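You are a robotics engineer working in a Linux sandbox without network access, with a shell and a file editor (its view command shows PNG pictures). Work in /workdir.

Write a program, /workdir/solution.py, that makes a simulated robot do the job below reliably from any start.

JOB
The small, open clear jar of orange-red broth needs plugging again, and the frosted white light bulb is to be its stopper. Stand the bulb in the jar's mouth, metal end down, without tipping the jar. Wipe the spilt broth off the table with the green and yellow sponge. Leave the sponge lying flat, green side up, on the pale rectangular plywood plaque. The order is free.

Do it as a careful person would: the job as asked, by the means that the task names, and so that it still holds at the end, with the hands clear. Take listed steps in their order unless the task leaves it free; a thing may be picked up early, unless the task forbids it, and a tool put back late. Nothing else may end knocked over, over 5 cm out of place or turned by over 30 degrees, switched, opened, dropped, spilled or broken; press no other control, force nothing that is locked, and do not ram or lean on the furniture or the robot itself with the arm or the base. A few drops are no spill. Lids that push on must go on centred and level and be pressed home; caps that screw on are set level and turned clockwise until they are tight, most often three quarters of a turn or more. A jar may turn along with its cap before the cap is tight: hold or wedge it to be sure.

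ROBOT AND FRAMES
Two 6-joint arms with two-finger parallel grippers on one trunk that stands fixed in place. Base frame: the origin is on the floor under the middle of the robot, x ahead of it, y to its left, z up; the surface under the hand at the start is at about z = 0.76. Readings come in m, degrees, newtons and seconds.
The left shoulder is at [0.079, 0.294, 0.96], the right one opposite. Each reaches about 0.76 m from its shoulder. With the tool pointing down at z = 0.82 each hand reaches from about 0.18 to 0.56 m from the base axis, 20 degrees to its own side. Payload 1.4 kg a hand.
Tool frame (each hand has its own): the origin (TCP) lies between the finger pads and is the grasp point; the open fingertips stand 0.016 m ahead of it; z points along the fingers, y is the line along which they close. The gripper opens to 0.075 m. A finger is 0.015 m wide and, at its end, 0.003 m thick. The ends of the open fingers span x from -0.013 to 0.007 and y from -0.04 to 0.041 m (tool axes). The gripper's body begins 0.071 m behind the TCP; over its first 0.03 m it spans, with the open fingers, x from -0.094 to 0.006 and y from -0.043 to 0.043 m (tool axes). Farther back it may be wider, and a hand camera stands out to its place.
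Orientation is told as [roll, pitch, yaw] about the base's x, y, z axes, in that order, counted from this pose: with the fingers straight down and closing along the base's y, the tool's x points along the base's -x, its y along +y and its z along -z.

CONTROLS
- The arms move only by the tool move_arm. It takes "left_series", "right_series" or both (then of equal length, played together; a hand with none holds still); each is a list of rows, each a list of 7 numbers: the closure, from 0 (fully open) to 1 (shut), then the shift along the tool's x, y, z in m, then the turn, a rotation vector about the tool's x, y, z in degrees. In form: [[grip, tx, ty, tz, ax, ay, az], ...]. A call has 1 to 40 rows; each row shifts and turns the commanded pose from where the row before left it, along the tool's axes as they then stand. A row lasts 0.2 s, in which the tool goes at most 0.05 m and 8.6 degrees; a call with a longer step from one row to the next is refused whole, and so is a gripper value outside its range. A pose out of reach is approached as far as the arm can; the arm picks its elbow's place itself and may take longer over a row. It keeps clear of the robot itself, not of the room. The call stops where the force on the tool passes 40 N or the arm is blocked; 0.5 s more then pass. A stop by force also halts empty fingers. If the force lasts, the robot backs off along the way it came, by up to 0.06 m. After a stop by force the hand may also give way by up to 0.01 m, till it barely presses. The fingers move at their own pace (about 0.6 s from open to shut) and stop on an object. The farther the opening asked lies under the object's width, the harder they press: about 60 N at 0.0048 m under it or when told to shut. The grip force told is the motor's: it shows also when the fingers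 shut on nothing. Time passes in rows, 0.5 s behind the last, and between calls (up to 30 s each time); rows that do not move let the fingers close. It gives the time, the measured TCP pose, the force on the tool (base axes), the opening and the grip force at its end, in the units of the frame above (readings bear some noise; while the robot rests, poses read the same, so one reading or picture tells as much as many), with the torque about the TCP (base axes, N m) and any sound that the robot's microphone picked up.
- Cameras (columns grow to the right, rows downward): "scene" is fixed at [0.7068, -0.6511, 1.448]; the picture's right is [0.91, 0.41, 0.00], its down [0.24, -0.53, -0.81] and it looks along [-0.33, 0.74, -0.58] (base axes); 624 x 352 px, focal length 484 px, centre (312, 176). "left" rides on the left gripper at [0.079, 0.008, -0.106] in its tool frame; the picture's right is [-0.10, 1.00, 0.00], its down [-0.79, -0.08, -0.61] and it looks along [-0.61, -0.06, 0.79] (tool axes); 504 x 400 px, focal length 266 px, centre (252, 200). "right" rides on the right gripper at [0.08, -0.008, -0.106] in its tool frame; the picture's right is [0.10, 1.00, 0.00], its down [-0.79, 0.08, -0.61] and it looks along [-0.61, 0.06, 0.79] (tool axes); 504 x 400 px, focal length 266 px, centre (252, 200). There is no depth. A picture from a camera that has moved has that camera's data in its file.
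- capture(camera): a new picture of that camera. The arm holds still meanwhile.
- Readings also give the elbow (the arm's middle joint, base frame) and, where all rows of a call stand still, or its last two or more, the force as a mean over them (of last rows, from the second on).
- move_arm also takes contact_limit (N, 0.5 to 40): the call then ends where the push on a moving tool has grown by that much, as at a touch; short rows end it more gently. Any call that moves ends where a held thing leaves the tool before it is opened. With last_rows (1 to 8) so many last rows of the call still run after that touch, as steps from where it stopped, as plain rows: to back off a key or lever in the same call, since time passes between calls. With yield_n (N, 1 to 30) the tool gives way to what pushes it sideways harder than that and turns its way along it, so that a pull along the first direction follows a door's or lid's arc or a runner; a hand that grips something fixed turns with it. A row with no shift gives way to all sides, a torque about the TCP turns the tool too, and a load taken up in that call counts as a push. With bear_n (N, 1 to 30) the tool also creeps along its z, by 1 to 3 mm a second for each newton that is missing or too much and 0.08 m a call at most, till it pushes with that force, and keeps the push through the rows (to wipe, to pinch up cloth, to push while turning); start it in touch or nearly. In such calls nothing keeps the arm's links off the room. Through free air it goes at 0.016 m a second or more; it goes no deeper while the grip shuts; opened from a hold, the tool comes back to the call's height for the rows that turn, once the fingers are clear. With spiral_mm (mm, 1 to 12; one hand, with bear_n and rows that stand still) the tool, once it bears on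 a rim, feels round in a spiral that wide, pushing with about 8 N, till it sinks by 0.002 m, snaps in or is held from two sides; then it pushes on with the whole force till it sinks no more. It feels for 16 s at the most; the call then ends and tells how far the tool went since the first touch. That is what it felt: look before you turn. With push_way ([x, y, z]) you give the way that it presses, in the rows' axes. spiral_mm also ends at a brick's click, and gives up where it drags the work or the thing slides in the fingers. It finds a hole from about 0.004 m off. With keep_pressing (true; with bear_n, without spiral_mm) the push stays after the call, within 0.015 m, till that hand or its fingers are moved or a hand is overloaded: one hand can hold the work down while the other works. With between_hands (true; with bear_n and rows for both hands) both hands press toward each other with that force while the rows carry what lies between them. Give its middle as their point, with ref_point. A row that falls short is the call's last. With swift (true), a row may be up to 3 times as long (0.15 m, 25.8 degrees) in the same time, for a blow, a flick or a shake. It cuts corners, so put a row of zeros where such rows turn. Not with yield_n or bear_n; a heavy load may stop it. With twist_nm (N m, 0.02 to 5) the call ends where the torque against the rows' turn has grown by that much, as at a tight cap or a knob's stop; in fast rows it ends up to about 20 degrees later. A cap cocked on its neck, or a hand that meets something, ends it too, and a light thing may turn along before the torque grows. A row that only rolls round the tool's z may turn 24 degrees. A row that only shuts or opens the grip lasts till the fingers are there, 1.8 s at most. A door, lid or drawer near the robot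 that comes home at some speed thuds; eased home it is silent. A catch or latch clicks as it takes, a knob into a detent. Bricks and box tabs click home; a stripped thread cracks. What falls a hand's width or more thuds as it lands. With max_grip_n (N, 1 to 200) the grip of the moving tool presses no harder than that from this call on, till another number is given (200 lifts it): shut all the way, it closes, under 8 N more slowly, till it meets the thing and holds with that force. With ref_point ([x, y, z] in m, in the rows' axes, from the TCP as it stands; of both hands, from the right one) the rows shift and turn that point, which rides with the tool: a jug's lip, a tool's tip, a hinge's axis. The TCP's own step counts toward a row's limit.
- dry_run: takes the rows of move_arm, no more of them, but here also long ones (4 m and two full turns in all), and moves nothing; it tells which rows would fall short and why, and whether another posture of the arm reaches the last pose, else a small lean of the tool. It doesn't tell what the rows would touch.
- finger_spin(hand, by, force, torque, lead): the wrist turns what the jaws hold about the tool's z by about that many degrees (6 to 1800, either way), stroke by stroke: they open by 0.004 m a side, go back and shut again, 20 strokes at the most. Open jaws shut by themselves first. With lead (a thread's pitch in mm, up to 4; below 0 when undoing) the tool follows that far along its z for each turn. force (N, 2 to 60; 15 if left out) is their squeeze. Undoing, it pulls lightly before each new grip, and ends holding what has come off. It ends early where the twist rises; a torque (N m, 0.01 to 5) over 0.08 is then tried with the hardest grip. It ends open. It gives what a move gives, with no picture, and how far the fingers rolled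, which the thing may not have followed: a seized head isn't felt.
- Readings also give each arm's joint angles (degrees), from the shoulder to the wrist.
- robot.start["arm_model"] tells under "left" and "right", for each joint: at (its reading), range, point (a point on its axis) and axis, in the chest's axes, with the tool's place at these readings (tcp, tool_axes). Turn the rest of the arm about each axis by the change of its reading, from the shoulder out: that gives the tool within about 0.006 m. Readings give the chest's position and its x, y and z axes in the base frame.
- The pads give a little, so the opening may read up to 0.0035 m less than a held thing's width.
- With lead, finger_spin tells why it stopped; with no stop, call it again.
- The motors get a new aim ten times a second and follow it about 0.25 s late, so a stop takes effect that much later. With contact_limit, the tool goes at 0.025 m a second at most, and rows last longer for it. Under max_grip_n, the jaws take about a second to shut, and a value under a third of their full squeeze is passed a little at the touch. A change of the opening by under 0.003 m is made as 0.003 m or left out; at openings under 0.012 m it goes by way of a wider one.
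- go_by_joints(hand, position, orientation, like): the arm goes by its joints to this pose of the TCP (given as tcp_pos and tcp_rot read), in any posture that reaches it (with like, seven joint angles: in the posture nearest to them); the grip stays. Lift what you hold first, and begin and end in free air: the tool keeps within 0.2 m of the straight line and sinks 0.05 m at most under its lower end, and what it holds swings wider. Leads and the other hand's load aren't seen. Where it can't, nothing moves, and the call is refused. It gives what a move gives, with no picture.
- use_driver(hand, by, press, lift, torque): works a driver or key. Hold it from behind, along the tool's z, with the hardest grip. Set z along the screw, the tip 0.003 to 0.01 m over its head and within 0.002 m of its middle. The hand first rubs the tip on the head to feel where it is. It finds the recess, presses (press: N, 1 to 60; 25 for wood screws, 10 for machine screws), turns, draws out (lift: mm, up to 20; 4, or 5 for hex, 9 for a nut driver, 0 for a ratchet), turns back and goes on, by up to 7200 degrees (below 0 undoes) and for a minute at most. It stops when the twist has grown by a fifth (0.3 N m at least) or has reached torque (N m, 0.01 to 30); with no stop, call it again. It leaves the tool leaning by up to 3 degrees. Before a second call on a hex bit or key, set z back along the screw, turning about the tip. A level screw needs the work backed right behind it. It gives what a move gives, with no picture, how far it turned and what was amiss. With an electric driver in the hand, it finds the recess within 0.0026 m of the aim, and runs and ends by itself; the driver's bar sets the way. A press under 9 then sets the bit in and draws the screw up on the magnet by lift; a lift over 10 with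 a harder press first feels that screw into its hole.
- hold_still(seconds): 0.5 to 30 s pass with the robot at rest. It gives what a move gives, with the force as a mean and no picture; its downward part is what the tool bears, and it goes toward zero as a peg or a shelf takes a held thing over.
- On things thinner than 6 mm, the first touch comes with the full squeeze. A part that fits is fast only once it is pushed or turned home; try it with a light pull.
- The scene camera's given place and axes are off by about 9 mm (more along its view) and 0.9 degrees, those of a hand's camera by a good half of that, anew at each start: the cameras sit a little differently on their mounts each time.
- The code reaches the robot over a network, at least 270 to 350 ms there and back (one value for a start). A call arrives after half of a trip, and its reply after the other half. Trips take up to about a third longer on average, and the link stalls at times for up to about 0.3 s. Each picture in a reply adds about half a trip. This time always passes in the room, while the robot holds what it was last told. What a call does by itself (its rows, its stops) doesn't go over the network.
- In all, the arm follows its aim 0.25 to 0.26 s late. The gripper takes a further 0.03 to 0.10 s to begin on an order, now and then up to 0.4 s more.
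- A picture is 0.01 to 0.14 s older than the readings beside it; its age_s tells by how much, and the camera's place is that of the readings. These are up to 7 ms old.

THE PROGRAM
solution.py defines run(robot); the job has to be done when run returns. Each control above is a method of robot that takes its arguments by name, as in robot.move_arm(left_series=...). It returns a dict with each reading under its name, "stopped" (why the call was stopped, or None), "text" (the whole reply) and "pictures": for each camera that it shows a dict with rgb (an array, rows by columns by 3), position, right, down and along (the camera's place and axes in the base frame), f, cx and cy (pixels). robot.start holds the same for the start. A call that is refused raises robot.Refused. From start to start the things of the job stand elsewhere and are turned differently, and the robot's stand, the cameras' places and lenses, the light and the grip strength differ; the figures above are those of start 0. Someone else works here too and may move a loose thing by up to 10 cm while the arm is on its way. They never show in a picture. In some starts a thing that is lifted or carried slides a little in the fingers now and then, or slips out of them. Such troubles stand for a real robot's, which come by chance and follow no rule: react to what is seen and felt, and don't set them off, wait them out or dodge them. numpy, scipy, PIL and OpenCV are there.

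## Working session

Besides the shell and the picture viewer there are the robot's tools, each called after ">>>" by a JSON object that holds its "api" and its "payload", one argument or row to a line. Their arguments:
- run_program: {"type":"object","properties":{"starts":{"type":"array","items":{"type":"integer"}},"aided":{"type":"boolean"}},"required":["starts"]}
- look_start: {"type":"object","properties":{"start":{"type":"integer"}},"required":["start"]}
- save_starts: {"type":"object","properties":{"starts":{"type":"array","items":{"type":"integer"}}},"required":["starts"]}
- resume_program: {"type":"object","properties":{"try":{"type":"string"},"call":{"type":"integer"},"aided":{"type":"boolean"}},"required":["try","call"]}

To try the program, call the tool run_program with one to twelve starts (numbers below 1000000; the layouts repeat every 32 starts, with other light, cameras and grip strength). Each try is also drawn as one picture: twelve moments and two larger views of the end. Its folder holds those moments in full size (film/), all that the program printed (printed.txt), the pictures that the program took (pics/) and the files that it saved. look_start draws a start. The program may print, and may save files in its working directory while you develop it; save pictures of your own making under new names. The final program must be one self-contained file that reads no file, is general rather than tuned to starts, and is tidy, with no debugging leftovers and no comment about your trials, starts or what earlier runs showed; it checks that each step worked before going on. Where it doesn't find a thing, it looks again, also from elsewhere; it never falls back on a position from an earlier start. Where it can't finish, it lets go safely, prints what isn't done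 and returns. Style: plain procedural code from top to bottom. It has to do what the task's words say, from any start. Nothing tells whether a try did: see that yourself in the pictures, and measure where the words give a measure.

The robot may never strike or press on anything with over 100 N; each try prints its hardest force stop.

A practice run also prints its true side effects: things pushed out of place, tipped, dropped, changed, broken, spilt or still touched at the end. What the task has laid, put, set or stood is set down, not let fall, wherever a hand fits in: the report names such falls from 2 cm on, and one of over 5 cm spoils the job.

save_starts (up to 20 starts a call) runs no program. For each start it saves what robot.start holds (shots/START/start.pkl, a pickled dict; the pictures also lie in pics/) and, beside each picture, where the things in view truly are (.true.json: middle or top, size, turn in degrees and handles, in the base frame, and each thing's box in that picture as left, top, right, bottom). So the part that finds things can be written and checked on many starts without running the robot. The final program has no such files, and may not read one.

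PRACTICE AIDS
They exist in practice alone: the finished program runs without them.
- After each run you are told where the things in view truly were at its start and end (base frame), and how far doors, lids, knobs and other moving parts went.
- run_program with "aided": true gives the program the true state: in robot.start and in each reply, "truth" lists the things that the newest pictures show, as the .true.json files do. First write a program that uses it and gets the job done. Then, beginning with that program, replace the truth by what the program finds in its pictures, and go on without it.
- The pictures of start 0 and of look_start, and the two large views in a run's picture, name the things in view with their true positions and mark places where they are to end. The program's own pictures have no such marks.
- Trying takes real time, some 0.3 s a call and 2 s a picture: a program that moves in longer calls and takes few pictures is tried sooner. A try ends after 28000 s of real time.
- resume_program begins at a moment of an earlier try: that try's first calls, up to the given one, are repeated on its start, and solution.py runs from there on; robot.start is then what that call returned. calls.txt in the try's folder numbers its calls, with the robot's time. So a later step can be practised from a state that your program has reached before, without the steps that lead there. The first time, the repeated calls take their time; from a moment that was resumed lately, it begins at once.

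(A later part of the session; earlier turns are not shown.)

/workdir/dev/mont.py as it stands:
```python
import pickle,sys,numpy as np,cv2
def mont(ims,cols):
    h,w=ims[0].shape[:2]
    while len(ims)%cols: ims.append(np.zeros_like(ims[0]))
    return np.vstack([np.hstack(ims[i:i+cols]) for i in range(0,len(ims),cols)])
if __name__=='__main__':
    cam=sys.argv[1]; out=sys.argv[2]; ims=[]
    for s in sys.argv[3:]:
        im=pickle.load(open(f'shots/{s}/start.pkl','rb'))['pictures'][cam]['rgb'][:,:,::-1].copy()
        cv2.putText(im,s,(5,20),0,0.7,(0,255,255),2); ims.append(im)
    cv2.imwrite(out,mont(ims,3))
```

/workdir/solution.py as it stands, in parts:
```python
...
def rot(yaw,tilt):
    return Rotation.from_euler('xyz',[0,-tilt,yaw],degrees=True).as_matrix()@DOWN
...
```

```bash
cd /workdir; ls runs/003_start0 runs/003_start0/pics | head -40; cut -c1-400 runs/003_start0/printed.txt | head -30; head -8 runs/003_start0/calls.txt | cut -c1-300
```

```text
runs/003_start0:
calls.txt
film
film.png
log.pkl
pics
printed.txt
solution.py

runs/003_start0/pics:
000_left.json
000_left.png
000_right.json
000_right.png
000_scene.json
000_scene.png
004_left.json
004_left.png
006_left.json
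006_left.png
009_left.json
009_left.png
011_left.json
011_left.png
014_left.json
014_left.png
016_left.json
016_left.png
018_left.json
018_left.png
021_left.json
021_left.png
023_left.json
023_left.png
025_left.json
025_left.png
028_left.json
028_left.png
030_left.json
030_left.png
[{'name': 'frosted bulb', 'centre': [0.53, -0.14, 0.817], 'size': [0.06, 0.06, 0.106], 'yaw': -90.0, 'tilt': 0, 'foot_top_z': [0.764, 0.87]}, {'name': 'bead jar', 'top': [0.673, 0.026, 0.764], 'size': [0.045, 0.045], 'yaw': 81.0}, {'name': 'sponge', 'centre': [0.488, 0.24, 0.776], 'corners': [[0.535, 0.214, 0.763], [0.53, 0.274, 0.777], [0.441, 0.266, 0.789], [0.446, 0.206, 0.763]], 'top_z': 0.792
left cmd [0.3417 0.1983 0.9561] err [0.     0.0002 0.    ] rot err [0. 0. 0.] F [0.2, 0.2, 0.2] None [] 0.9 0.0749
time: 0.9
left_tcp_pos: [0.3417, 0.1985, 0.9561]
left_tcp_rot: [-0.5, -0.5, 0.0]
left_ft_force: [0.2, 0.2, 0.2]
left_mean force: [0.16, 0.43, 0.24]
left_ft_torque: [-0.01, 0.0, -0.04]
left_gripper_width: 0.0749
left_finger_force: 0.1
left_joint angles: [17.1, 14.7, 0.0, 93.3, 71.4, 89.7, 17.1]
left_elbow: [0.143, 0.274, 1.2151]
right_tcp_pos: [0.2745, -0.4456, 0.9544]
right_tcp_rot: [-0.5, 0.5, -0.2]
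right_ft_force: [-0.3, 0.1, -0.7]
right_mean force: [-0.22, 0.39, 0.09]
right_ft_torque: [0.04, 0.01, -0.01]
right_gripper_width: 0.0749
right_finger_force: 0.0
right_joint angles: [-29.1, 5.8, 0.0, 104.4, 70.0, 90.7, -28.8]
right_elbow: [0.1009, -0.3231, 1.2229]
left joints allow a turn about the tool's z of: [140.0, -100.0]
chest position: [0.0001, 0.0002, 0.9599]
chest axes: [[1.0, 0.0, 0.0], [0.0, 1.0, 0.0], [0.0, 0.0, 1.0]]
dict_keys(['stopped', 'text', 'time', 'left_tcp_pos', 'left_tcp_rot', 'left_ft_force', 'left_mean force', 'left_ft_torque', 'left_gripper_width', 'left_finger_force', 'left_joint angles', 'left_elbow', 'right_tcp_pos', 'right_tcp_rot', 'right_ft_force', 'right_mean force', 'right_ft_torque', 'right_gripper_width', 'right_finger_force', 'right_joint angles', 'right_elbow', "left joints allow a turn
left cmd [0.3417 0.1983 0.9561] err [0.     0.0002 0.    ] rot err [0. 0. 0.] F [-0.9, 0.5, 0.4] None [] 1.9 0.0749
left cmd [0.3417 0.1983 0.9561] err [0.     0.0002 0.    ] rot err [0. 0. 0.] F [-0.6, 0.2, 0.6] None [] 3.0 0.0749
taken dict_keys(['stopped', 'text', 'taken', 'truth', 'pictures'])
left cmd [0.3  0.15 1.  ] err [-0.0012  0.002  -0.0062] rot err [ 0.1  0.7 -0.1] F [1.5, 0.6, -3.4] None [] 4.9 0.0749
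left cmd [0.3  0.05 1.  ] err [-0.0003 -0.0012 -0.0003] rot err [-0.7 -0.4  0.5] F [-5.3, 5.2, -2.1] None [] 7.0 0.0749
1 0.9 s move_arm
2 1.9 s move_arm
3 3.0 s move_arm
4 3.3 s capture
5 4.9 s move_arm
6 5.2 s capture
7 7.0 s move_arm
8 7.3 s capture
```

View /workdir/runs/003_start0/film.png

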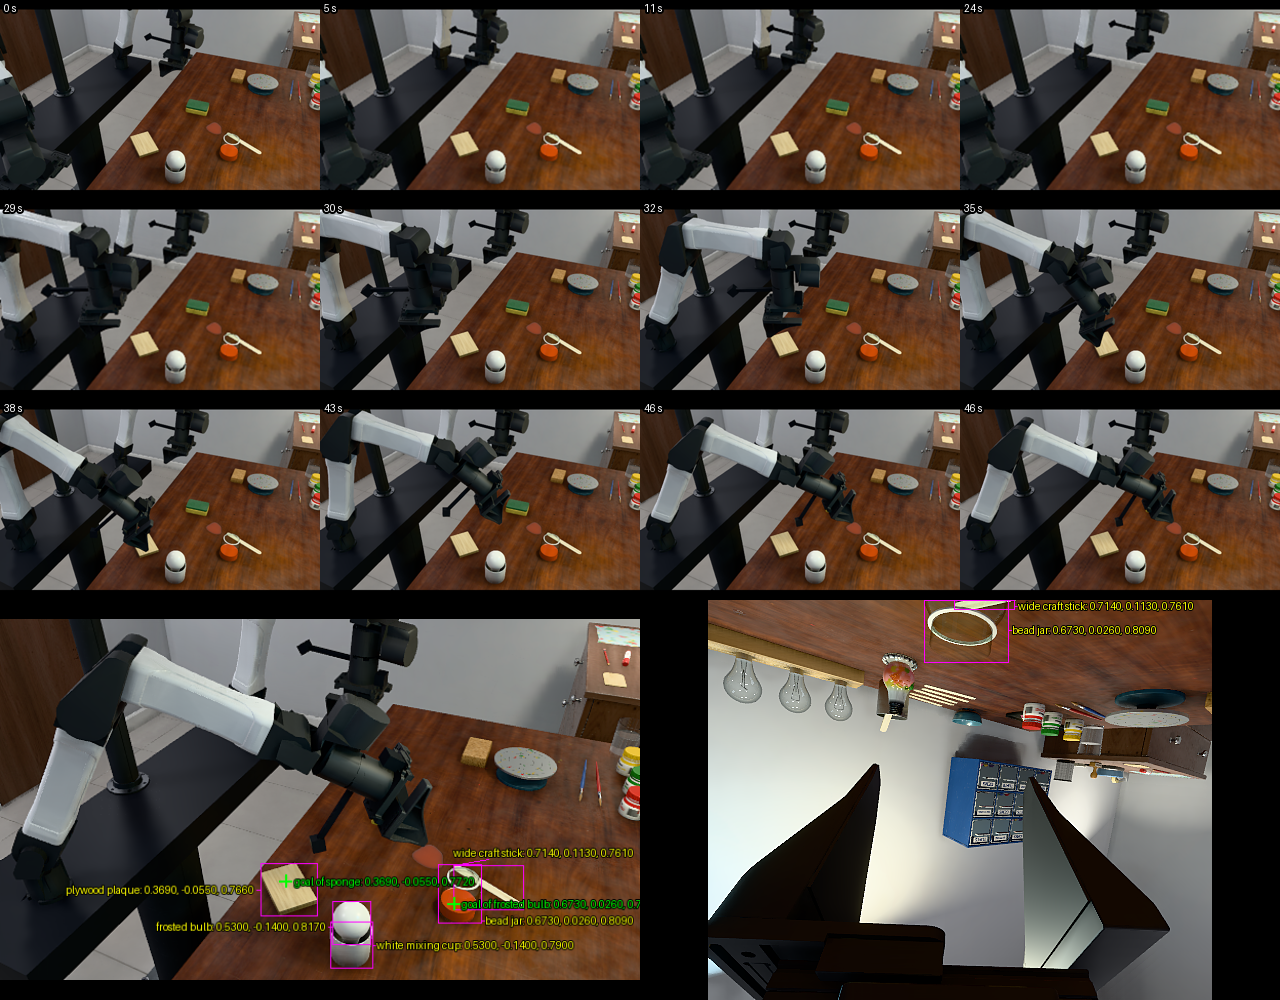

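```bash
cd /workdir; cat > dev/view.py <<'E'
import sys,cv2,numpy as np,glob,os
# usage: view.py out cols scale files...
out,cols,sc=sys.argv[1],int(sys.argv[2]),float(sys.argv[3]); ims=[]
for f in sys.argv[4:]:
    im=cv2.imread(f); c=np.zeros((max(400,im.shape[0]) if any('scene' not in g for g in sys.argv[4:]) else im.shape[0],max(im.shape[1],624 if any('scene' in g for g in sys.argv[4:]) else 0),3),np.uint8); c[:im.shape[0],:im.shape[1]]=im
    c=cv2.resize(c,None,fx=sc,fy=sc,interpolation=cv2.INTER_AREA if sc<1 else cv2.INTER_CUBIC)
    p=f.split('/'); cv2.putText(c,(p[1]+' ' if len(p)>2 else '')+os.path.basename(f)[:-4],(4,14),0,0.45,(0,255,255),1); ims.append(c)
while len(ims)%cols: ims.append(np.zeros_like(ims[0]))
cv2.imwrite(out,np.vstack([np.hstack(ims[i:i+cols]) for i in range(0,len(ims),cols)]))
E
cd runs/003_start0/pics; ls *.png | tr '\n' ' '; cd /workdir; L=($(ls runs/003_start0/pics/*left.png)); R=($(ls runs/003_start0/pics/*right.png)); python3 dev/view.py dev/m1.png 3 1 ${L[3]} ${L[7]} ${L[11]} ${R[1]} ${R[2]} ${R[3]} ${R[4]} ${R[5]} ${R[6]}
```

```text
000_left.png 000_right.png 000_scene.png 004_left.png 006_left.png 009_left.png 011_left.png 014_left.png 016_left.png 018_left.png 021_left.png 023_left.png 025_left.png 028_left.png 030_left.png 032_right.png 034_scene.png 036_right.png 037_scene.png 039_right.png 040_scene.png 042_right.png 043_scene.png 045_right.png 046_scene.png 048_right.png 049_scene.png 051_right.png 052_scene.png 
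```

View /workdir/dev/m1.png

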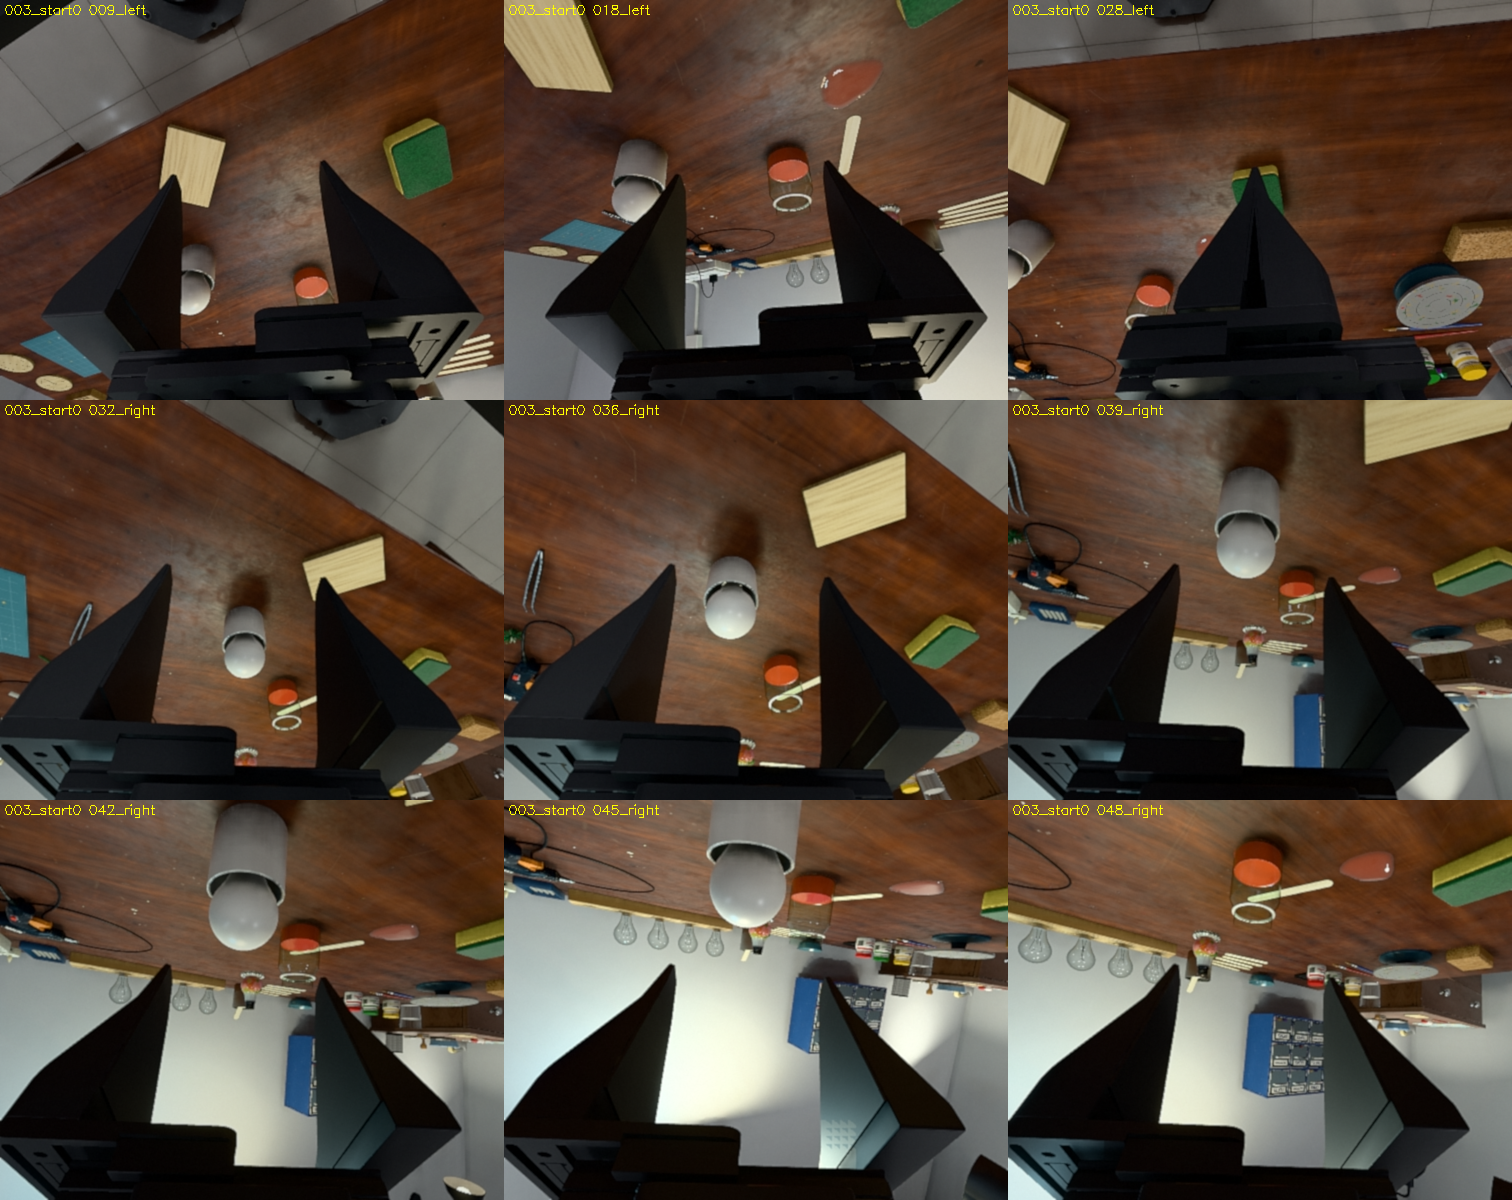

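```bash
cd /workdir; cat > dev/common.py <<'E'
import pickle,json,numpy as np,cv2
from scipy.spatial.transform import Rotation
np.set_printoptions(precision=4,suppress=True,linewidth=170)
def load(s):
    st=pickle.load(open(f'/workdir/shots/{s}/start.pkl','rb')); T={}; B={}
    for c in ['scene','left','right']:
        B[c]={}
        for t in json.load(open(f'/workdir/shots/{s}/pics/000_{c}.true.json'))['things']:
            if 'centre' in t:
                T[t['name']]=t
                if 'box' in t: B[c][t['name']]=t['box']
    return st,truth(T.values()),B
def truth(L):
    T={}
    for t in L:
        if 'centre' not in t: continue
        y=t.get('yaw',0)
        if 'corners' in t:
            c=np.array(t['corners'])[:,:2]; d=c[0]-c[3]+c[1]-c[2]; d2=c[0]-c[1]+c[3]-c[2]
            if np.linalg.norm(d2)>np.linalg.norm(d): d=d2
            y=np.degrees(np.arctan2(d[1],d[0]))
        n={'frosted bulb':'bulb','bead jar':'jar','plywood plaque':'plaque','wide craft stick':'stick','white mixing cup':'cup'}.get(t['name'],t['name'])
        T[n]=np.array([*t['centre'],y])
    return T
def proj(p,X):
    d=np.asarray(X)-p['position']; z=d@p['along']
    return np.stack([p['cx']+p['f']*(d@p['right'])/z,p['cy']+p['f']*(d@p['down'])/z],-1)
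E
cat > dev/col.py <<'E'
from common import *
for s in range(0,40,2):
    st,T,B=load(s); p=st['pictures']['scene']; im=cv2.GaussianBlur(p['rgb'].astype(np.float32),(0,0),1)
    o=f'{s:2d} '
    def at(u,v): 
        c=im[int(np.clip(v,0,351)),int(np.clip(u,0,623))]; return '%3d %.2f %.2f | '%(c[0],c[1]/c[0],c[2]/c[0])
    b=B['scene']
    def cen(n,fx=.5,fy=.5): 
        if n not in b: return ' '*14+'| '
        x=b[n]; return at(x[0]+(x[2]-x[0])*fx,x[1]+(x[3]-x[1])*fy)
    o+=cen('frosted bulb',.5,.35)+cen('bead jar',.5,.65)+cen('plywood plaque')+cen('sponge',.5,.4)
    off=np.array([0,0,0.])
    if 'sponge' in T:
        off=np.array([(b['sponge'][0]+b['sponge'][2])/2,(b['sponge'][1]+b['sponge'][3])/2])-proj(p,T['sponge'][:3])
    sp=T['bulb'][:3]+[.07,.3,-.057]
    o+=at(*(proj(p,sp)+off))+at(*(proj(p,sp+[-.05,-.03,0])+off))+at(*(proj(p,sp+[.0,.06,0])+off))
    print(o,off.round(0))
E
cd dev; echo "   bulb  | broth | plaque | green | spill | table | table"; python3 col.py
```

```text
   bulb  | broth | plaque | green | spill | table | table
 0 210 1.05 1.00 | 195 0.38 0.03 | 208 0.93 0.69 |  52 1.91 1.21 | 143 0.47 0.29 |  94 0.54 0.25 |  82 0.48 0.15 |  [2. 5.]
 2 240 1.01 0.94 | 223 0.37 0.04 | 229 0.89 0.64 |  47 1.86 1.06 | 149 0.45 0.26 | 102 0.55 0.31 |  93 0.53 0.28 |  [-2. 10.]
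 4 241 1.04 0.99 | 215 0.38 0.04 | 227 0.91 0.67 |  36 2.61 1.31 | 154 0.46 0.25 | 101 0.55 0.27 |  88 0.48 0.13 |  [ 4. -8.]
 6 243 1.02 0.95 | 214 0.39 0.06 | 218 0.91 0.66 |  29 2.82 1.37 | 151 0.46 0.26 | 110 0.59 0.35 |  93 0.55 0.29 |  [5. 3.]
 8 244 1.01 0.92 | 214 0.37 0.04 | 225 0.90 0.65 |  47 2.11 1.20 | 159 0.46 0.28 | 102 0.56 0.34 | 102 0.63 0.50 |  [1. 7.]
10 249 1.01 0.96 | 227 0.37 0.04 | 228 0.87 0.62 |  60 1.79 1.10 | 169 0.46 0.29 | 116 0.53 0.27 |  98 0.47 0.17 |  [ 5. -4.]
12 213 1.07 1.05 | 192 0.38 0.02 | 192 0.92 0.68 |  52 1.77 1.18 | 138 0.49 0.33 |  85 0.54 0.26 |  83 0.51 0.17 |  [-2. -3.]
14 239 1.00 0.94 | 230 0.37 0.06 | 221 0.86 0.62 |  67 1.68 1.07 | 166 0.46 0.28 | 104 0.51 0.25 |  91 0.46 0.14 |  [4. 2.]
16 237 1.05 1.03 | 217 0.38 0.06 | 224 0.92 0.70 |  31 2.61 1.42 | 161 0.48 0.31 | 108 0.56 0.31 |  92 0.50 0.19 |  [-0.  8.]
18 219 1.03 0.96 | 196 0.42 0.17 | 193 0.89 0.63 |  32 2.61 1.27 | 137 0.46 0.26 |  91 0.57 0.27 |  81 0.52 0.23 |  [ 5. -3.]
20 223 1.00 0.93 | 193 0.36 0.02 | 204 0.89 0.64 |  25 3.01 1.39 | 145 0.44 0.24 | 102 0.55 0.27 |  85 0.47 0.15 |  [-4. -2.]
22 194 1.02 0.97 | 178 0.36 0.03 | 174 0.89 0.60 |  50 1.85 1.11 | 134 0.47 0.27 |  85 0.53 0.22 |  73 0.46 0.10 |  [2. 7.]
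24 232 1.05 1.00 | 223 0.38 0.07 | 219 0.91 0.64 |  57 1.73 1.11 | 157 0.49 0.31 |  98 0.54 0.25 |  86 0.46 0.14 |  [-5. -5.]
26 253 1.00 0.99 | 226 0.38 0.05 | 242 0.90 0.66 |  66 1.86 1.16 | 168 0.49 0.33 | 103 0.54 0.26 | 100 0.49 0.18 |  [-2. -5.]
28 218 1.04 0.96 | 190 0.37 0.03 | 208 0.91 0.65 |  42 2.08 1.16 | 142 0.46 0.26 |  95 0.54 0.24 |  84 0.48 0.15 |  [ 1. -2.]
30 249 1.02 0.99 | 232 0.37 0.07 | 223 0.88 0.64 |  71 1.61 1.07 | 165 0.48 0.33 | 112 0.57 0.36 | 102 0.54 0.32 |  [ 9. -5.]
32 242 1.00 0.92 | 204 0.74 0.59 | 218 0.89 0.63 |  26 3.48 1.50 | 150 0.45 0.24 | 103 0.57 0.31 |  90 0.51 0.20 |  [0. 5.]
34 253 1.00 1.00 | 254 0.39 0.02 | 254 1.00 0.72 |  61 1.86 1.07 | 195 0.47 0.29 | 134 0.53 0.26 | 117 0.48 0.15 |  [ 2. -6.]
36 209 1.03 1.00 | 198 0.37 0.04 | 193 0.89 0.64 |  46 1.90 1.18 | 139 0.47 0.29 |  94 0.51 0.24 |  78 0.46 0.13 |  [-2. -3.]
38 254 1.00 0.98 | 229 0.37 0.03 | 248 0.87 0.61 |  32 2.62 1.25 | 158 0.44 0.24 | 106 0.53 0.25 |  89 0.46 0.11 |  [-7. -0.]
```

```bash
cd /workdir/dev; cat > t1.py <<'E'
from common import *
from mont import mont
ims=[]
for s,c in [(0,'scene'),(27,'scene'),(34,'scene'),(31,'scene'),(18,'scene'),(29,'scene'),(0,'left'),(2,'left'),(5,'left'),(6,'left'),(7,'left'),(8,'left')]:
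    st,T,B=load(s); im=cv2.GaussianBlur(st['pictures'][c]['rgb'].astype(np.float32),(0,0),1)
    R,G,Bb=im.transpose(2,0,1)
    f=R-1.7*G+0.7*Bb
    o=np.zeros((400,624),np.float32); o[:f.shape[0],:f.shape[1]]=f
    ims.append(cv2.resize(cv2.applyColorMap(np.clip(o*2.8,0,255).astype(np.uint8),cv2.COLORMAP_TURBO),None,fx=.75,fy=.75))
cv2.imwrite('m1.png',mont(ims,3))
E
python3 t1.py
```

```text
(no output)
```

View /workdir/dev/m1.png

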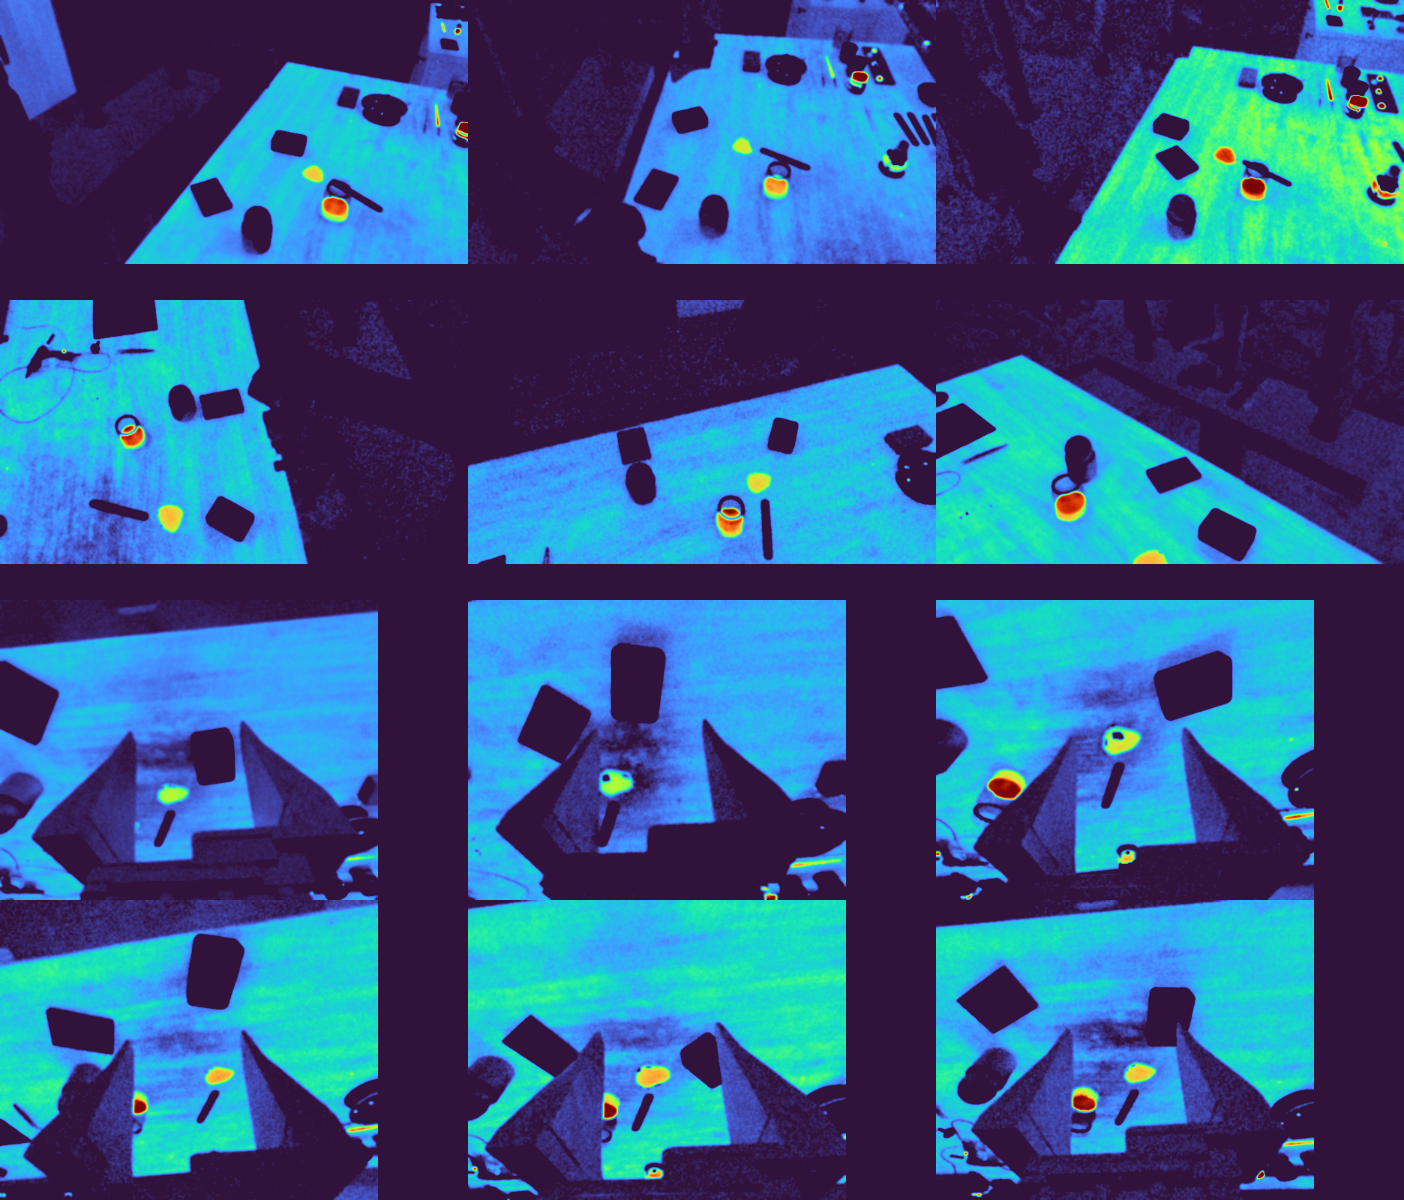

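```bash
cd /workdir/dev; cat > efit.py <<'E'
from common import *
from scipy.optimize import least_squares
from scipy.ndimage import map_coordinates
def feats(p):
    im=cv2.GaussianBlur(p['rgb'].astype(np.float32),(0,0),0.7); R,G,B=im.transpose(2,0,1)
    return dict(G=G,green=(G-R)/(G+R+20)*200+0*B,gr=G-0.9*R-0.1*B,red=R-1.7*G+0.7*B,B=B)
def rrect(c,yaw,L,W,r,n=12):
    P=[];N=[]
    for k,(a,b) in enumerate([(L,W),(W,L),(L,W),(W,L)]):
        t=np.radians(yaw)+k*np.pi/2; u=np.array([np.cos(t),np.sin(t),0]); v=np.array([-np.sin(t),np.cos(t),0])
        for s in np.linspace(-1,1,n):
            P.append(c+u*a/2+v*s*(b/2-r)); N.append(u)
    return np.array(P),np.array(N)
SH=dict(sL=.09,sW=.06,sz=.792,szl=.786,rr=.025,rz=.855,br=.03,bz=.84,lr=.03,lz=.79,lb=.764)
def contours(T,cam,S=SH):
    out={}
    if 'plaque' in T:
        t=T['plaque']; out['plaque']=(*rrect(np.array([t[0],t[1],.772]),t[3],.11,.075,.005),'G','edge')
    if 'stick' in T:
        t=T['stick']; P,N=rrect(np.array([t[0],t[1],.762]),t[3],.15,.018,.009); k=np.r_[5,6,12:24,29,30,36:48]; out['stick']=(P[k],N[k],'G','edge')
    if 'sponge' in T:
        t=T['sponge']; P,N=rrect(np.array([t[0],t[1],S['sz']]),t[3],S['sL'],S['sW'],.012)
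        P[np.einsum('ij,ij->i',cam-P,N)>0,2]=S['szl']; out['sponge']=(P,N,'gr','edge')
    if 'bulb' in T:
        c=np.array([*T['bulb'][:2],S['bz']]); d=c-cam; D=np.linalg.norm(d); d/=D; s=np.cross(d,[0,0,1]); s/=np.linalg.norm(s); u=np.cross(s,d)
        a=np.linspace(.15,np.pi-.15,30); N=np.outer(np.cos(a),s)+np.outer(np.sin(a),u); r=S['br']
        out['bulb']=(c-d*r*r/D+N*r*np.sqrt(1-r*r/D/D),N,'B','edge')
    if 'jar' in T:
        a=np.linspace(0,2*np.pi,40,endpoint=False); N=np.stack([np.cos(a),np.sin(a),0*a],1)
        out['rim']=(np.array([*T['jar'][:2],S['rz']])+N*S['rr'],N,'B','ridge')
    return out
def moved(p,x):
    Q=Rotation.from_rotvec(x[:3]).as_matrix(); q=dict(p); q['position']=p['position']+x[3:6]
    for k in ('right','down','along'): q[k]=Q@p[k]
    return q
def match(F,p,P,N,kind,reach):
    u=proj(p,P); n=proj(p,P+N*1e-3)-u
    t=np.gradient(u,axis=0); 
    # image normal from 3D tangent
    T3=np.cross(N,np.array([0,0,1.])) if abs(N[:,2]).max()<1e-6 else np.cross(N,P-p['position'])
    T3/=np.linalg.norm(T3,axis=1,keepdims=True); t=proj(p,P+T3*1e-3)-u; m=np.stack([t[:,1],-t[:,0]],1); m/=np.linalg.norm(m,axis=1,keepdims=True); m*=np.sign((m*n).sum(1))[:,None]
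    s=np.arange(-reach-1.5,reach+1.6,.25); X=u[:,None]+s[None,:,None]*m[:,None]
    v=map_coordinates(F,[X[...,1]-.5,X[...,0]-.5],order=1,cval=np.nan)
    g=(v[:,2:-10]-v[:,10:-2]) if kind=='edge' else v[:,6:-6]-(v[:,:-12]+v[:,12:])/2
    ok=np.isfinite(g).all(1)&((P-p['position'])@p['along']>.02); g=np.nan_to_num(g); i=g.argmax(1); st=g.max(1)
    ok&=(i>0)&(i<g.shape[1]-1)&(st>(10 if kind=='edge' else 4))
    return u+s[6:-6][i][:,None]*m,m,ok,st
def fitcam(p,T,x0=None,S=SH,reaches=(10,5,3,2),prior=(.1,.02),use=None):
    F=feats(p); x=np.zeros(6) if x0 is None else x0.copy()
    for reach in reaches:
        q=moved(p,x); C=contours(T,q['position'],S); M={}
        for k,(P,N,f,kind) in C.items():
            if use and k not in use: continue
            U,m,ok,st=match(F[f],q,P,N,kind,reach)
            if ok.sum()>len(ok)*.4: M[k]=(P[ok],U[ok],m[ok],ok)
        if not M: return x,{},{}
        res=lambda x:np.concatenate([((proj(moved(p,x),P)-U)*m).sum(1) for P,U,m,ok in M.values()]+[x[:3]/prior[0],x[3:]/prior[1]])
        x=least_squares(res,x,loss='cauchy',f_scale=max(.6,reach/5),x_scale=[.01]*3+[.003]*3).x
    return x,M,{k:(len(P),round(float(np.median(abs(((proj(moved(p,x),P)-U)*m).sum(1)))),2)) for k,(P,U,m,ok) in M.items()}
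def coarse(p,T,span=40):
    # search picture shift that best explains the outlines
    F=feats(p); best=None; C=contours(T,p['position']); sc=np.zeros((2*span+1,)*2)
    for k,(P,N,f,kind) in C.items():
        if kind!='edge': continue
        u=proj(p,P); n=proj(p,P+N*1e-3)-u; n/=np.linalg.norm(n,axis=1,keepdims=True)
        if ((P-p['position'])@p['along']).min()<.02: continue
        Fb=cv2.GaussianBlur(F[f],(0,0),2.5); gx=np.pad(cv2.Sobel(Fb,cv2.CV_32F,1,0),2*span+2); gy=np.pad(cv2.Sobel(Fb,cv2.CV_32F,0,1),2*span+2)
        for (a,b),(nx,ny) in zip(u.astype(int),n):
            if -span<a<Fb.shape[1]+span and -span<b<Fb.shape[0]+span:
                sl=(slice(b+span+2,b+3*span+3),slice(a+span+2,a+3*span+3)); sc+=np.clip(-(gx[sl]*nx+gy[sl]*ny),0,60)
    j,i=np.unravel_index(sc.argmax(),sc.shape); du,dv=i-span,j-span
    return np.r_[(-du*p['down']+dv*p['right'])/p['f']*.9,0,0,0]
def draw(p,x,T,S=SH):
    im=cv2.resize(p['rgb'][:,:,::-1],None,fx=2,fy=2); q=moved(p,x)
    for k,(P,N,f,kind) in contours(T,q['position'],S).items():
        for u in proj(q,P): 
            if abs(u).max()<3000: cv2.circle(im,(int(u[0]*2),int(u[1]*2)),1,(255,0,255),-1)
    return im
E
cat > t2.py <<'E'
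from efit import *
S=dict(SH); keys=['sL','sW','sz','szl','rr','rz','br','bz']
D=[]
for s in range(40):
    st,T,B=load(s); p=st['pictures']['scene']; D.append([p,T,coarse(p,T,20)])
for it in range(3):
    MM=[]
    for d in D:
        d[2],M,info=fitcam(d[0],d[1],d[2],S,reaches=(5,3,2) if it==0 else (2,),prior=(.015,.01)); MM.append(M)
    def res(v):
        S2=dict(S,**dict(zip(keys,v[:len(keys)]))); o=[]
        for i,(d,M) in enumerate(zip(D,MM)):
            q=moved(d[0],d[2]); C=contours(d[1],q['position'],S2)
            for k,(P,U,m,ok) in M.items(): o.append(((proj(q,C[k][0][ok])-U)*m).sum(1))
        return np.concatenate(o)
    r=least_squares(res,[S[k] for k in keys],loss='cauchy',f_scale=.5,x_scale=.001); S.update(zip(keys,r.x)); print({k:round(float(S[k]),4) for k in keys},np.median(abs(r.fun)))
X=np.array([d[2] for d in D]); print('rot deg std',np.degrees(X[:,:3]).std(0),'pos std',X[:,3:].std(0),X[:,3:].mean(0))
E
python3 t2.py
```

```text
{'sL': 0.0928, 'sW': 0.0632, 'sz': 0.7919, 'szl': 0.7872, 'rr': 0.0255, 'rz': 0.8544, 'br': 0.0303, 'bz': 0.8399} 0.22855260957338674
{'sL': 0.0935, 'sW': 0.0639, 'sz': 0.7917, 'szl': 0.7878, 'rr': 0.0258, 'rz': 0.8539, 'br': 0.0304, 'bz': 0.84} 0.18989629438629207
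{'sL': 0.0938, 'sW': 0.0641, 'sz': 0.7917, 'szl': 0.788, 'rr': 0.0258, 'rz': 0.8534, 'br': 0.0304, 'bz': 0.8401} 0.21965897724776953
rot deg std [0.4761 0.6562 0.4707] pos std [0.0081 0.0077 0.0089] [-0.0015  0.0001  0.0004]
```

```bash
cd /workdir/dev; sed -i 's/^SH=dict(.*/SH=dict(sL=.092,sW=.062,sz=.792,szl=.787,rr=.0256,rz=.854,br=.030,bz=.84)/' efit.py; cat > t3.py <<'E'
from efit import *
import sys
from mont import mont
DOWN=np.diag([-1.,1,-1])
def report(p,T,r,h,tag):
    x,M,info=fitcam(p,T,coarse(p,T),prior=(.1,.03))
    tcp=np.array(r[h+'_tcp_pos']); R=Rotation.from_euler('xyz',r[h+'_tcp_rot'],degrees=True).as_matrix()@DOWN
    Q=Rotation.from_rotvec(x[:3]).as_matrix(); dt=p['position']+x[3:]+Q@(tcp-p['position'])-tcp
    print(tag,h,'rot(base)',np.degrees(x[:3]).round(1),'rot(tool)',np.degrees(R.T@x[:3]).round(1),'dcam',(x[3:]*1000).round(0),'dtcp',(dt*1000).round(0),np.round(r[h+'_joint angles']).astype(int),{k[:3]:v[1] for k,v in info.items()})
    return x
if __name__=='__main__':
  if sys.argv[1]=='starts':
    for s in range(20):
        st,T,B=load(s); report(st['pictures']['left'],T,st,'left',s)
  else:
    L=pickle.load(open(sys.argv[1]+'/log.pkl','rb')); T=truth(L[0][1]['truth']); ims=[]
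    for i,(k,r) in enumerate(L):
        if k!='cap': last=r
        else:
            for h,p in r['pictures'].items():
                if h!='scene': x=report(p,T,last,h,i); ims.append(cv2.resize(draw(p,x,T),None,fx=.4,fy=.4))
    cv2.imwrite('m1.png',mont(ims,5))
E
python3 t3.py starts; python3 t3.py ../runs/003_start0
```

```text
0 left rot(base) [1.5 4.  0.7] rot(tool) [-1.5  4.  -0.7] dcam [11.  4.  3.] dtcp [ 3.  7. -2.] [17 15  0 93 71 90 17] {'pla': 0.21, 'sti': 0.28, 'spo': 0.26}
1 left rot(base) [ 2.2 -0.9  0.8] rot(tool) [-2.2 -0.9 -0.8] dcam [ 2. -3.  0.] dtcp [3. 2. 1.] [28 12  0 82 86 90 28] {'pla': 0.24, 'spo': 0.17, 'bul': 0.25}
2 left rot(base) [1.  7.6 1.6] rot(tool) [-1.   7.6 -1.6] dcam [20. 14.  8.] dtcp [ 5. 18. -2.] [20 19  0 88 73 90 20] {'pla': 0.21, 'sti': 0.45, 'spo': 0.29}
3 left rot(base) [-0.5 -0.4 -0.2] rot(tool) [ 0.5 -0.4  0.2] dcam [3. 1. 1.] dtcp [4. 0. 1.] [26  7  0 90 83 90 26] {'pla': 0.18, 'spo': 0.23, 'bul': 0.05}
4 left rot(base) [-0.6  2.4 -1.3] rot(tool) [0.6 2.4 1.3] dcam [-2. 10.  7.] dtcp [-6.  7.  4.] [17 22  0 84 74 90 17] {'pla': 0.25, 'sti': 0.37, 'spo': 0.26, 'bul': 0.23}
5 left rot(base) [ 0.6 -1.3 -2.4] rot(tool) [-0.6 -1.3  2.4] dcam [-2.  9. -8.] dtcp [ 0.  6. -7.] [21 20  0 86 73 90 21] {'pla': 0.21, 'sti': 0.24, 'spo': 0.21}
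6 left rot(base) [ 1.  -0.7 -2.3] rot(tool) [-0.9 -0.7  2.3] dcam [  3.   6. -11.] dtcp [  4.   4. -10.] [33 18  0 81 81 90 32] {'pla': 0.28, 'spo': 0.24}
7 left rot(base) [ 1.3  0.2 -0.5] rot(tool) [-1.3  0.2  0.5] dcam [ 8.  3. -9.] dtcp [ 8.  4. -9.] [ 13  10   0 100  70  90  13] {'pla': 0.05, 'sti': 0.22, 'spo': 0.19}
8 left rot(base) [-0.7  1.5  1.4] rot(tool) [ 0.7  1.5 -1.4] dcam [4. 4. 4.] dtcp [2. 5. 2.] [30 13  0 90 76 90 30] {'pla': 0.24, 'sti': 0.24, 'spo': 0.48, 'bul': 0.24}
9 left rot(base) [-2.7 -3.5  0.9] rot(tool) [ 2.7 -3.5 -0.8] dcam [-15.  -0.   1.] dtcp [-8. -4.  6.] [25  5  0 97 78 90 25] {'pla': 0.22, 'sti': 0.26, 'spo': 0.29, 'bul': 0.18}
10 left rot(base) [ 0.8 -2.5  0.2] rot(tool) [-0.9 -2.5 -0.2] dcam [-1. -9.  1.] dtcp [ 3. -7.  4.] [21 20  0 86 73 90 21] {'pla': 0.36, 'sti': 0.23, 'spo': 0.29, 'bul': 0.25}
11 left rot(base) [ 2.8 -1.  -1.4] rot(tool) [-2.8 -1.   1.4] dcam [ 7. -3. -1.] dtcp [ 9. -0.  1.] [ 11   7   0 103  70  90  11] {'pla': 0.2, 'sti': 0.2, 'spo': 0.28}
12 left rot(base) [-0.7  1.6  2.3] rot(tool) [ 0.7  1.5 -2.3] dcam [-3.  8. -4.] dtcp [-5.  9. -6.] [33 19  0 88 73 90 33] {'sti': 0.26, 'spo': 0.03}
13 left rot(base) [2.3 2.7 1.3] rot(tool) [-2.3  2.6 -1.3] dcam [5. 2. 7.] dtcp [0. 8. 4.] [27  8  0 93 79 90 27] {'pla': 0.24, 'sti': 0.28, 'spo': 0.48, 'bul': 0.03}
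14 left rot(base) [-0.8  1.   0.4] rot(tool) [ 0.8  1.  -0.4] dcam [  3.   2. -13.] dtcp [  1.   1. -14.] [18 17  0 91 72 90 18] {'pla': 0.22, 'sti': 0.26, 'spo': 0.24}
15 left rot(base) [-1.2  1.2 -1.4] rot(tool) [1.2 1.2 1.4] dcam [-2. -3.  2.] dtcp [-5. -7.  1.] [30 13  0 95 71 90 30] {'pla': 0.25, 'sti': 0.25, 'spo': 0.5, 'bul': 0.23}
16 left rot(base) [2.4 1.4 4.4] rot(tool) [-2.4  1.4 -4.4] dcam [  3. -12.  10.] dtcp [ 0. -1.  8.] [14 10  0 99 70 90 14] {'sti': 0.22, 'rim': 0.26}
17 left rot(base) [-1. -2.  2.] rot(tool) [ 1. -2. -2.] dcam [ 3. -5. -6.] dtcp [ 7. -4. -3.] [29 12  0 92 76 90 29] {'pla': 0.25, 'sti': 0.25, 'spo': 0.26, 'bul': 0.19}
18 left rot(base) [0.8 3.9 0.8] rot(tool) [-0.8  3.9 -0.8] dcam [13.  6.  3.] dtcp [ 5.  9. -2.] [25  6  0 90 83 89 25] {'pla': 0.25, 'sti': 0.27, 'spo': 0.25, 'bul': 0.24}
19 left rot(base) [-2.9 -4.  -0.5] rot(tool) [ 2.9 -4.   0.6] dcam [-15.   5. -14.] dtcp [-8. -1. -8.] [25  5  0 95 79 90 25] {'pla': 0.44, 'spo': 0.35, 'rim': 0.32}
4 left rot(base) [1.6 4.  0.7] rot(tool) [-1.6  4.  -0.7] dcam [10.  3.  3.] dtcp [ 3.  7. -2.] [17 15  0 93 71 90 17] {'pla': 0.22, 'sti': 0.26, 'spo': 0.28}
6 left rot(base) [2.6 3.9 0.9] rot(tool) [-2.6  3.9 -1. ] dcam [12.  3.  4.] dtcp [ 5.  9. -2.] [28 11  0 90 80 90 27] {'pla': 0.23, 'sti': 0.28, 'spo': 0.23, 'bul': 0.22}
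8 left rot(base) [3.7 3.2 0.8] rot(tool) [-2.5  4.3 -0.8] dcam [15.  4.  2.] dtcp [ 9. 12. -4.] [43 26  0 68 85 90 24] {'pla': 0.23, 'spo': 0.24, 'bul': 0.26}
10 left rot(base) [0.8 1.2 0.4] rot(tool) [-0.4  1.5 -0.4] dcam [ 1. 15. -2.] dtcp [-1. 17. -5.] [30 37  0 55 84 90 10] {'pla': 0.37, 'spo': 0.39, 'rim': 0.41}
12 left rot(base) [-0.2  2.  -0.5] rot(tool) [0.2 2.  0.5] dcam [ 4. 25. -7.] dtcp [ 0. 24. -9.] [29 10  0 89 81 90 29] {'pla': 0.31, 'sti': 0.47, 'spo': 0.24, 'rim': 0.49}
14 left rot(base) [-0.3  2.1 -0.6] rot(tool) [1.1 1.9 0.2] dcam [  4.  21. -11.] dtcp [  1.  19. -14.] [ 27   3   0 106  51  92   7] {'pla': 0.35, 'sti': 0.5, 'spo': 0.28, 'rim': 0.46}
16 left rot(base) [ 1.3  2.4 -0.5] rot(tool) [0.3 2.8 0.4] dcam [19. 12. -8.] dtcp [ 16.  12. -14.] [28 16  0 92 41 89 -1] {'sti': 0.35, 'bul': 0.4, 'rim': 0.25}
18 left rot(base) [ 2.2  3.2 -0. ] rot(tool) [-2.   3.2  0.8] dcam [ 6.  3. -8.] dtcp [  2.   6. -14.] [16 18  0 96 45 95 15] {'sti': 0.39, 'spo': 0.25}
20 left rot(base) [1.  4.1 0.6] rot(tool) [-1.   4.1 -0.6] dcam [11. -0.  4.] dtcp [ 3.  3. -2.] [10 12  0 88 80 90 10] {'pla': 0.21, 'sti': 0.3, 'spo': 0.28}
22 left rot(base) [0.8 4.  0.4] rot(tool) [-0.8  4.  -0.4] dcam [11.  1.  2.] dtcp [ 3.  3. -3.] [10 12  0 88 80 90 10] {'pla': 0.24, 'spo': 0.28}
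24 left rot(base) [3.5 3.3 0.7] rot(tool) [-3.5  3.3 -0.7] dcam [ 4. -9. 22.] dtcp [-2. -2. 18.] [10 12  0 88 80 90 10] {'pla': 0.31, 'rim': 0.2}
26 left rot(base) [1.  4.  0.6] rot(tool) [-1.   4.  -0.5] dcam [10.  0.  3.] dtcp [ 3.  3. -2.] [10 12  0 88 80 90 10] {'pla': 0.07, 'sti': 0.26, 'spo': 0.31}
28 right rot(base) [ 2.5 -0.1  2.3] rot(tool) [-2.4 -0.9 -2.3] dcam [  4.  -1. -10.] dtcp [ 3.  6. -8.] [12  7  0 93 80 90 -8] {'pla': 0.26, 'sti': 0.5, 'spo': 0.25, 'bul': 0.22}
31 right rot(base) [2.3 0.3 2.3] rot(tool) [-2.3 -0.5 -2.3] dcam [ 4. -3. -9.] dtcp [ 2.  4. -8.] [19 30  0 66 83 90 -1] {'pla': 0.01, 'sti': 0.49, 'spo': 0.27, 'bul': 0.24}
34 right rot(base) [0.4 0.2 3.5] rot(tool) [-2.1  0.  -2.8] dcam [ 7. -1. -5.] dtcp [ 4.  6. -5.] [ 18   7   0 107  37  89  -2] {'pla': 0.12, 'sti': 0.45, 'spo': 0.45, 'bul': 0.24}
37 right rot(base) [-0.6 -0.1  3.7] rot(tool) [-2.2  0.1 -3. ] dcam [ 9. -4. -3.] dtcp [ 6.  3. -4.] [ 18   2   0 123  10  89  -1] {'sti': 0.48, 'spo': 0.31, 'bul': 0.12}
40 right rot(base) [-1.8 -1.   3.5] rot(tool) [-2.  -0.3 -3.5] dcam [10. -2. -3.] dtcp [ 6.  6. -3.] [ 18  -2   0 141 -19  89  -1] {'sti': 0.54, 'bul': 0.19, 'rim': 0.74}
43 right rot(base) [-1.3 -0.1  3.3] rot(tool) [-1.5  0.6 -3.2] dcam [12.  7. -4.] dtcp [ 8. 13. -6.] [26 18  0 93 24 88 -2] {'sti': 0.37, 'spo': 0.11}
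46 right rot(base) [ 4.5 -1.6  4.1] rot(tool) [-5.1 -3.7  0.7] dcam [-43. -14. -26.] dtcp [-49.  -8. -17.] [27 31  0 86  3 88 -2] {}
```

```bash
cd /workdir/dev; cat > t4.py <<'E'
from t3 import *
L=pickle.load(open('../runs/003_start0/log.pkl','rb')); T=truth(L[0][1]['truth']); print(T); ims=[]
for i in (8,10,12,14):
    r=L[i][1]; p=r['pictures']['left']; print(p['age_s'],truth(r['truth']).get('sponge'),truth(r['truth']).get('plaque'))
    x=report(p,T,L[i-1][1],'left',i); ims.append(draw(p,x,T)[:650])
cv2.imwrite('m1.png',cv2.resize(mont(ims,2),None,fx=.75,fy=.75,interpolation=cv2.INTER_AREA))
E
python3 t4.py
```

```text
{'bulb': array([  0.53 ,  -0.14 ,   0.817, -90.   ]), 'sponge': array([0.488 , 0.24  , 0.776 , 5.1364]), 'plaque': array([  0.369,  -0.055,   0.766, 138.   ]), 'jar': array([ 0.673,  0.026,  0.809, 81.   ]), 'tweezers arm': array([ 0.651, -0.385,  0.764,  0.   ]), 'tweezers': array([  0.661,  -0.377,   0.764, -90.   ]), 'cup': array([  0.53,  -0.14,   0.79, -90.  ]), 'stick': array([  0.714,   0.113,   0.761, -23.   ])}
0.045 [0.488  0.24   0.776  5.1364] [  0.369  -0.055   0.766 138.   ]
8 left rot(base) [3.7 3.2 0.8] rot(tool) [-2.5  4.3 -0.8] dcam [15.  4.  2.] dtcp [ 9. 12. -4.] [43 26  0 68 85 90 24] {'pla': 0.23, 'spo': 0.24, 'bul': 0.26}
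0.048 [0.488  0.24   0.776  5.1364] [  0.369  -0.055   0.766 138.   ]
10 left rot(base) [0.8 1.2 0.4] rot(tool) [-0.4  1.5 -0.4] dcam [ 1. 15. -2.] dtcp [-1. 17. -5.] [30 37  0 55 84 90 10] {'pla': 0.37, 'spo': 0.39, 'rim': 0.41}
0.021 [0.488  0.24   0.776  5.1364] [  0.369  -0.055   0.766 138.   ]
12 left rot(base) [-0.2  2.  -0.5] rot(tool) [0.2 2.  0.5] dcam [ 4. 25. -7.] dtcp [ 0. 24. -9.] [29 10  0 89 81 90 29] {'pla': 0.31, 'sti': 0.47, 'spo': 0.24, 'rim': 0.49}
0.05 [0.488  0.24   0.776  5.1364] [  0.369  -0.055   0.766 138.   ]
14 left rot(base) [-0.3  2.1 -0.6] rot(tool) [1.1 1.9 0.2] dcam [  4.  21. -11.] dtcp [  1.  19. -14.] [ 27   3   0 106  51  92   7] {'pla': 0.35, 'sti': 0.5, 'spo': 0.28, 'rim': 0.46}
```

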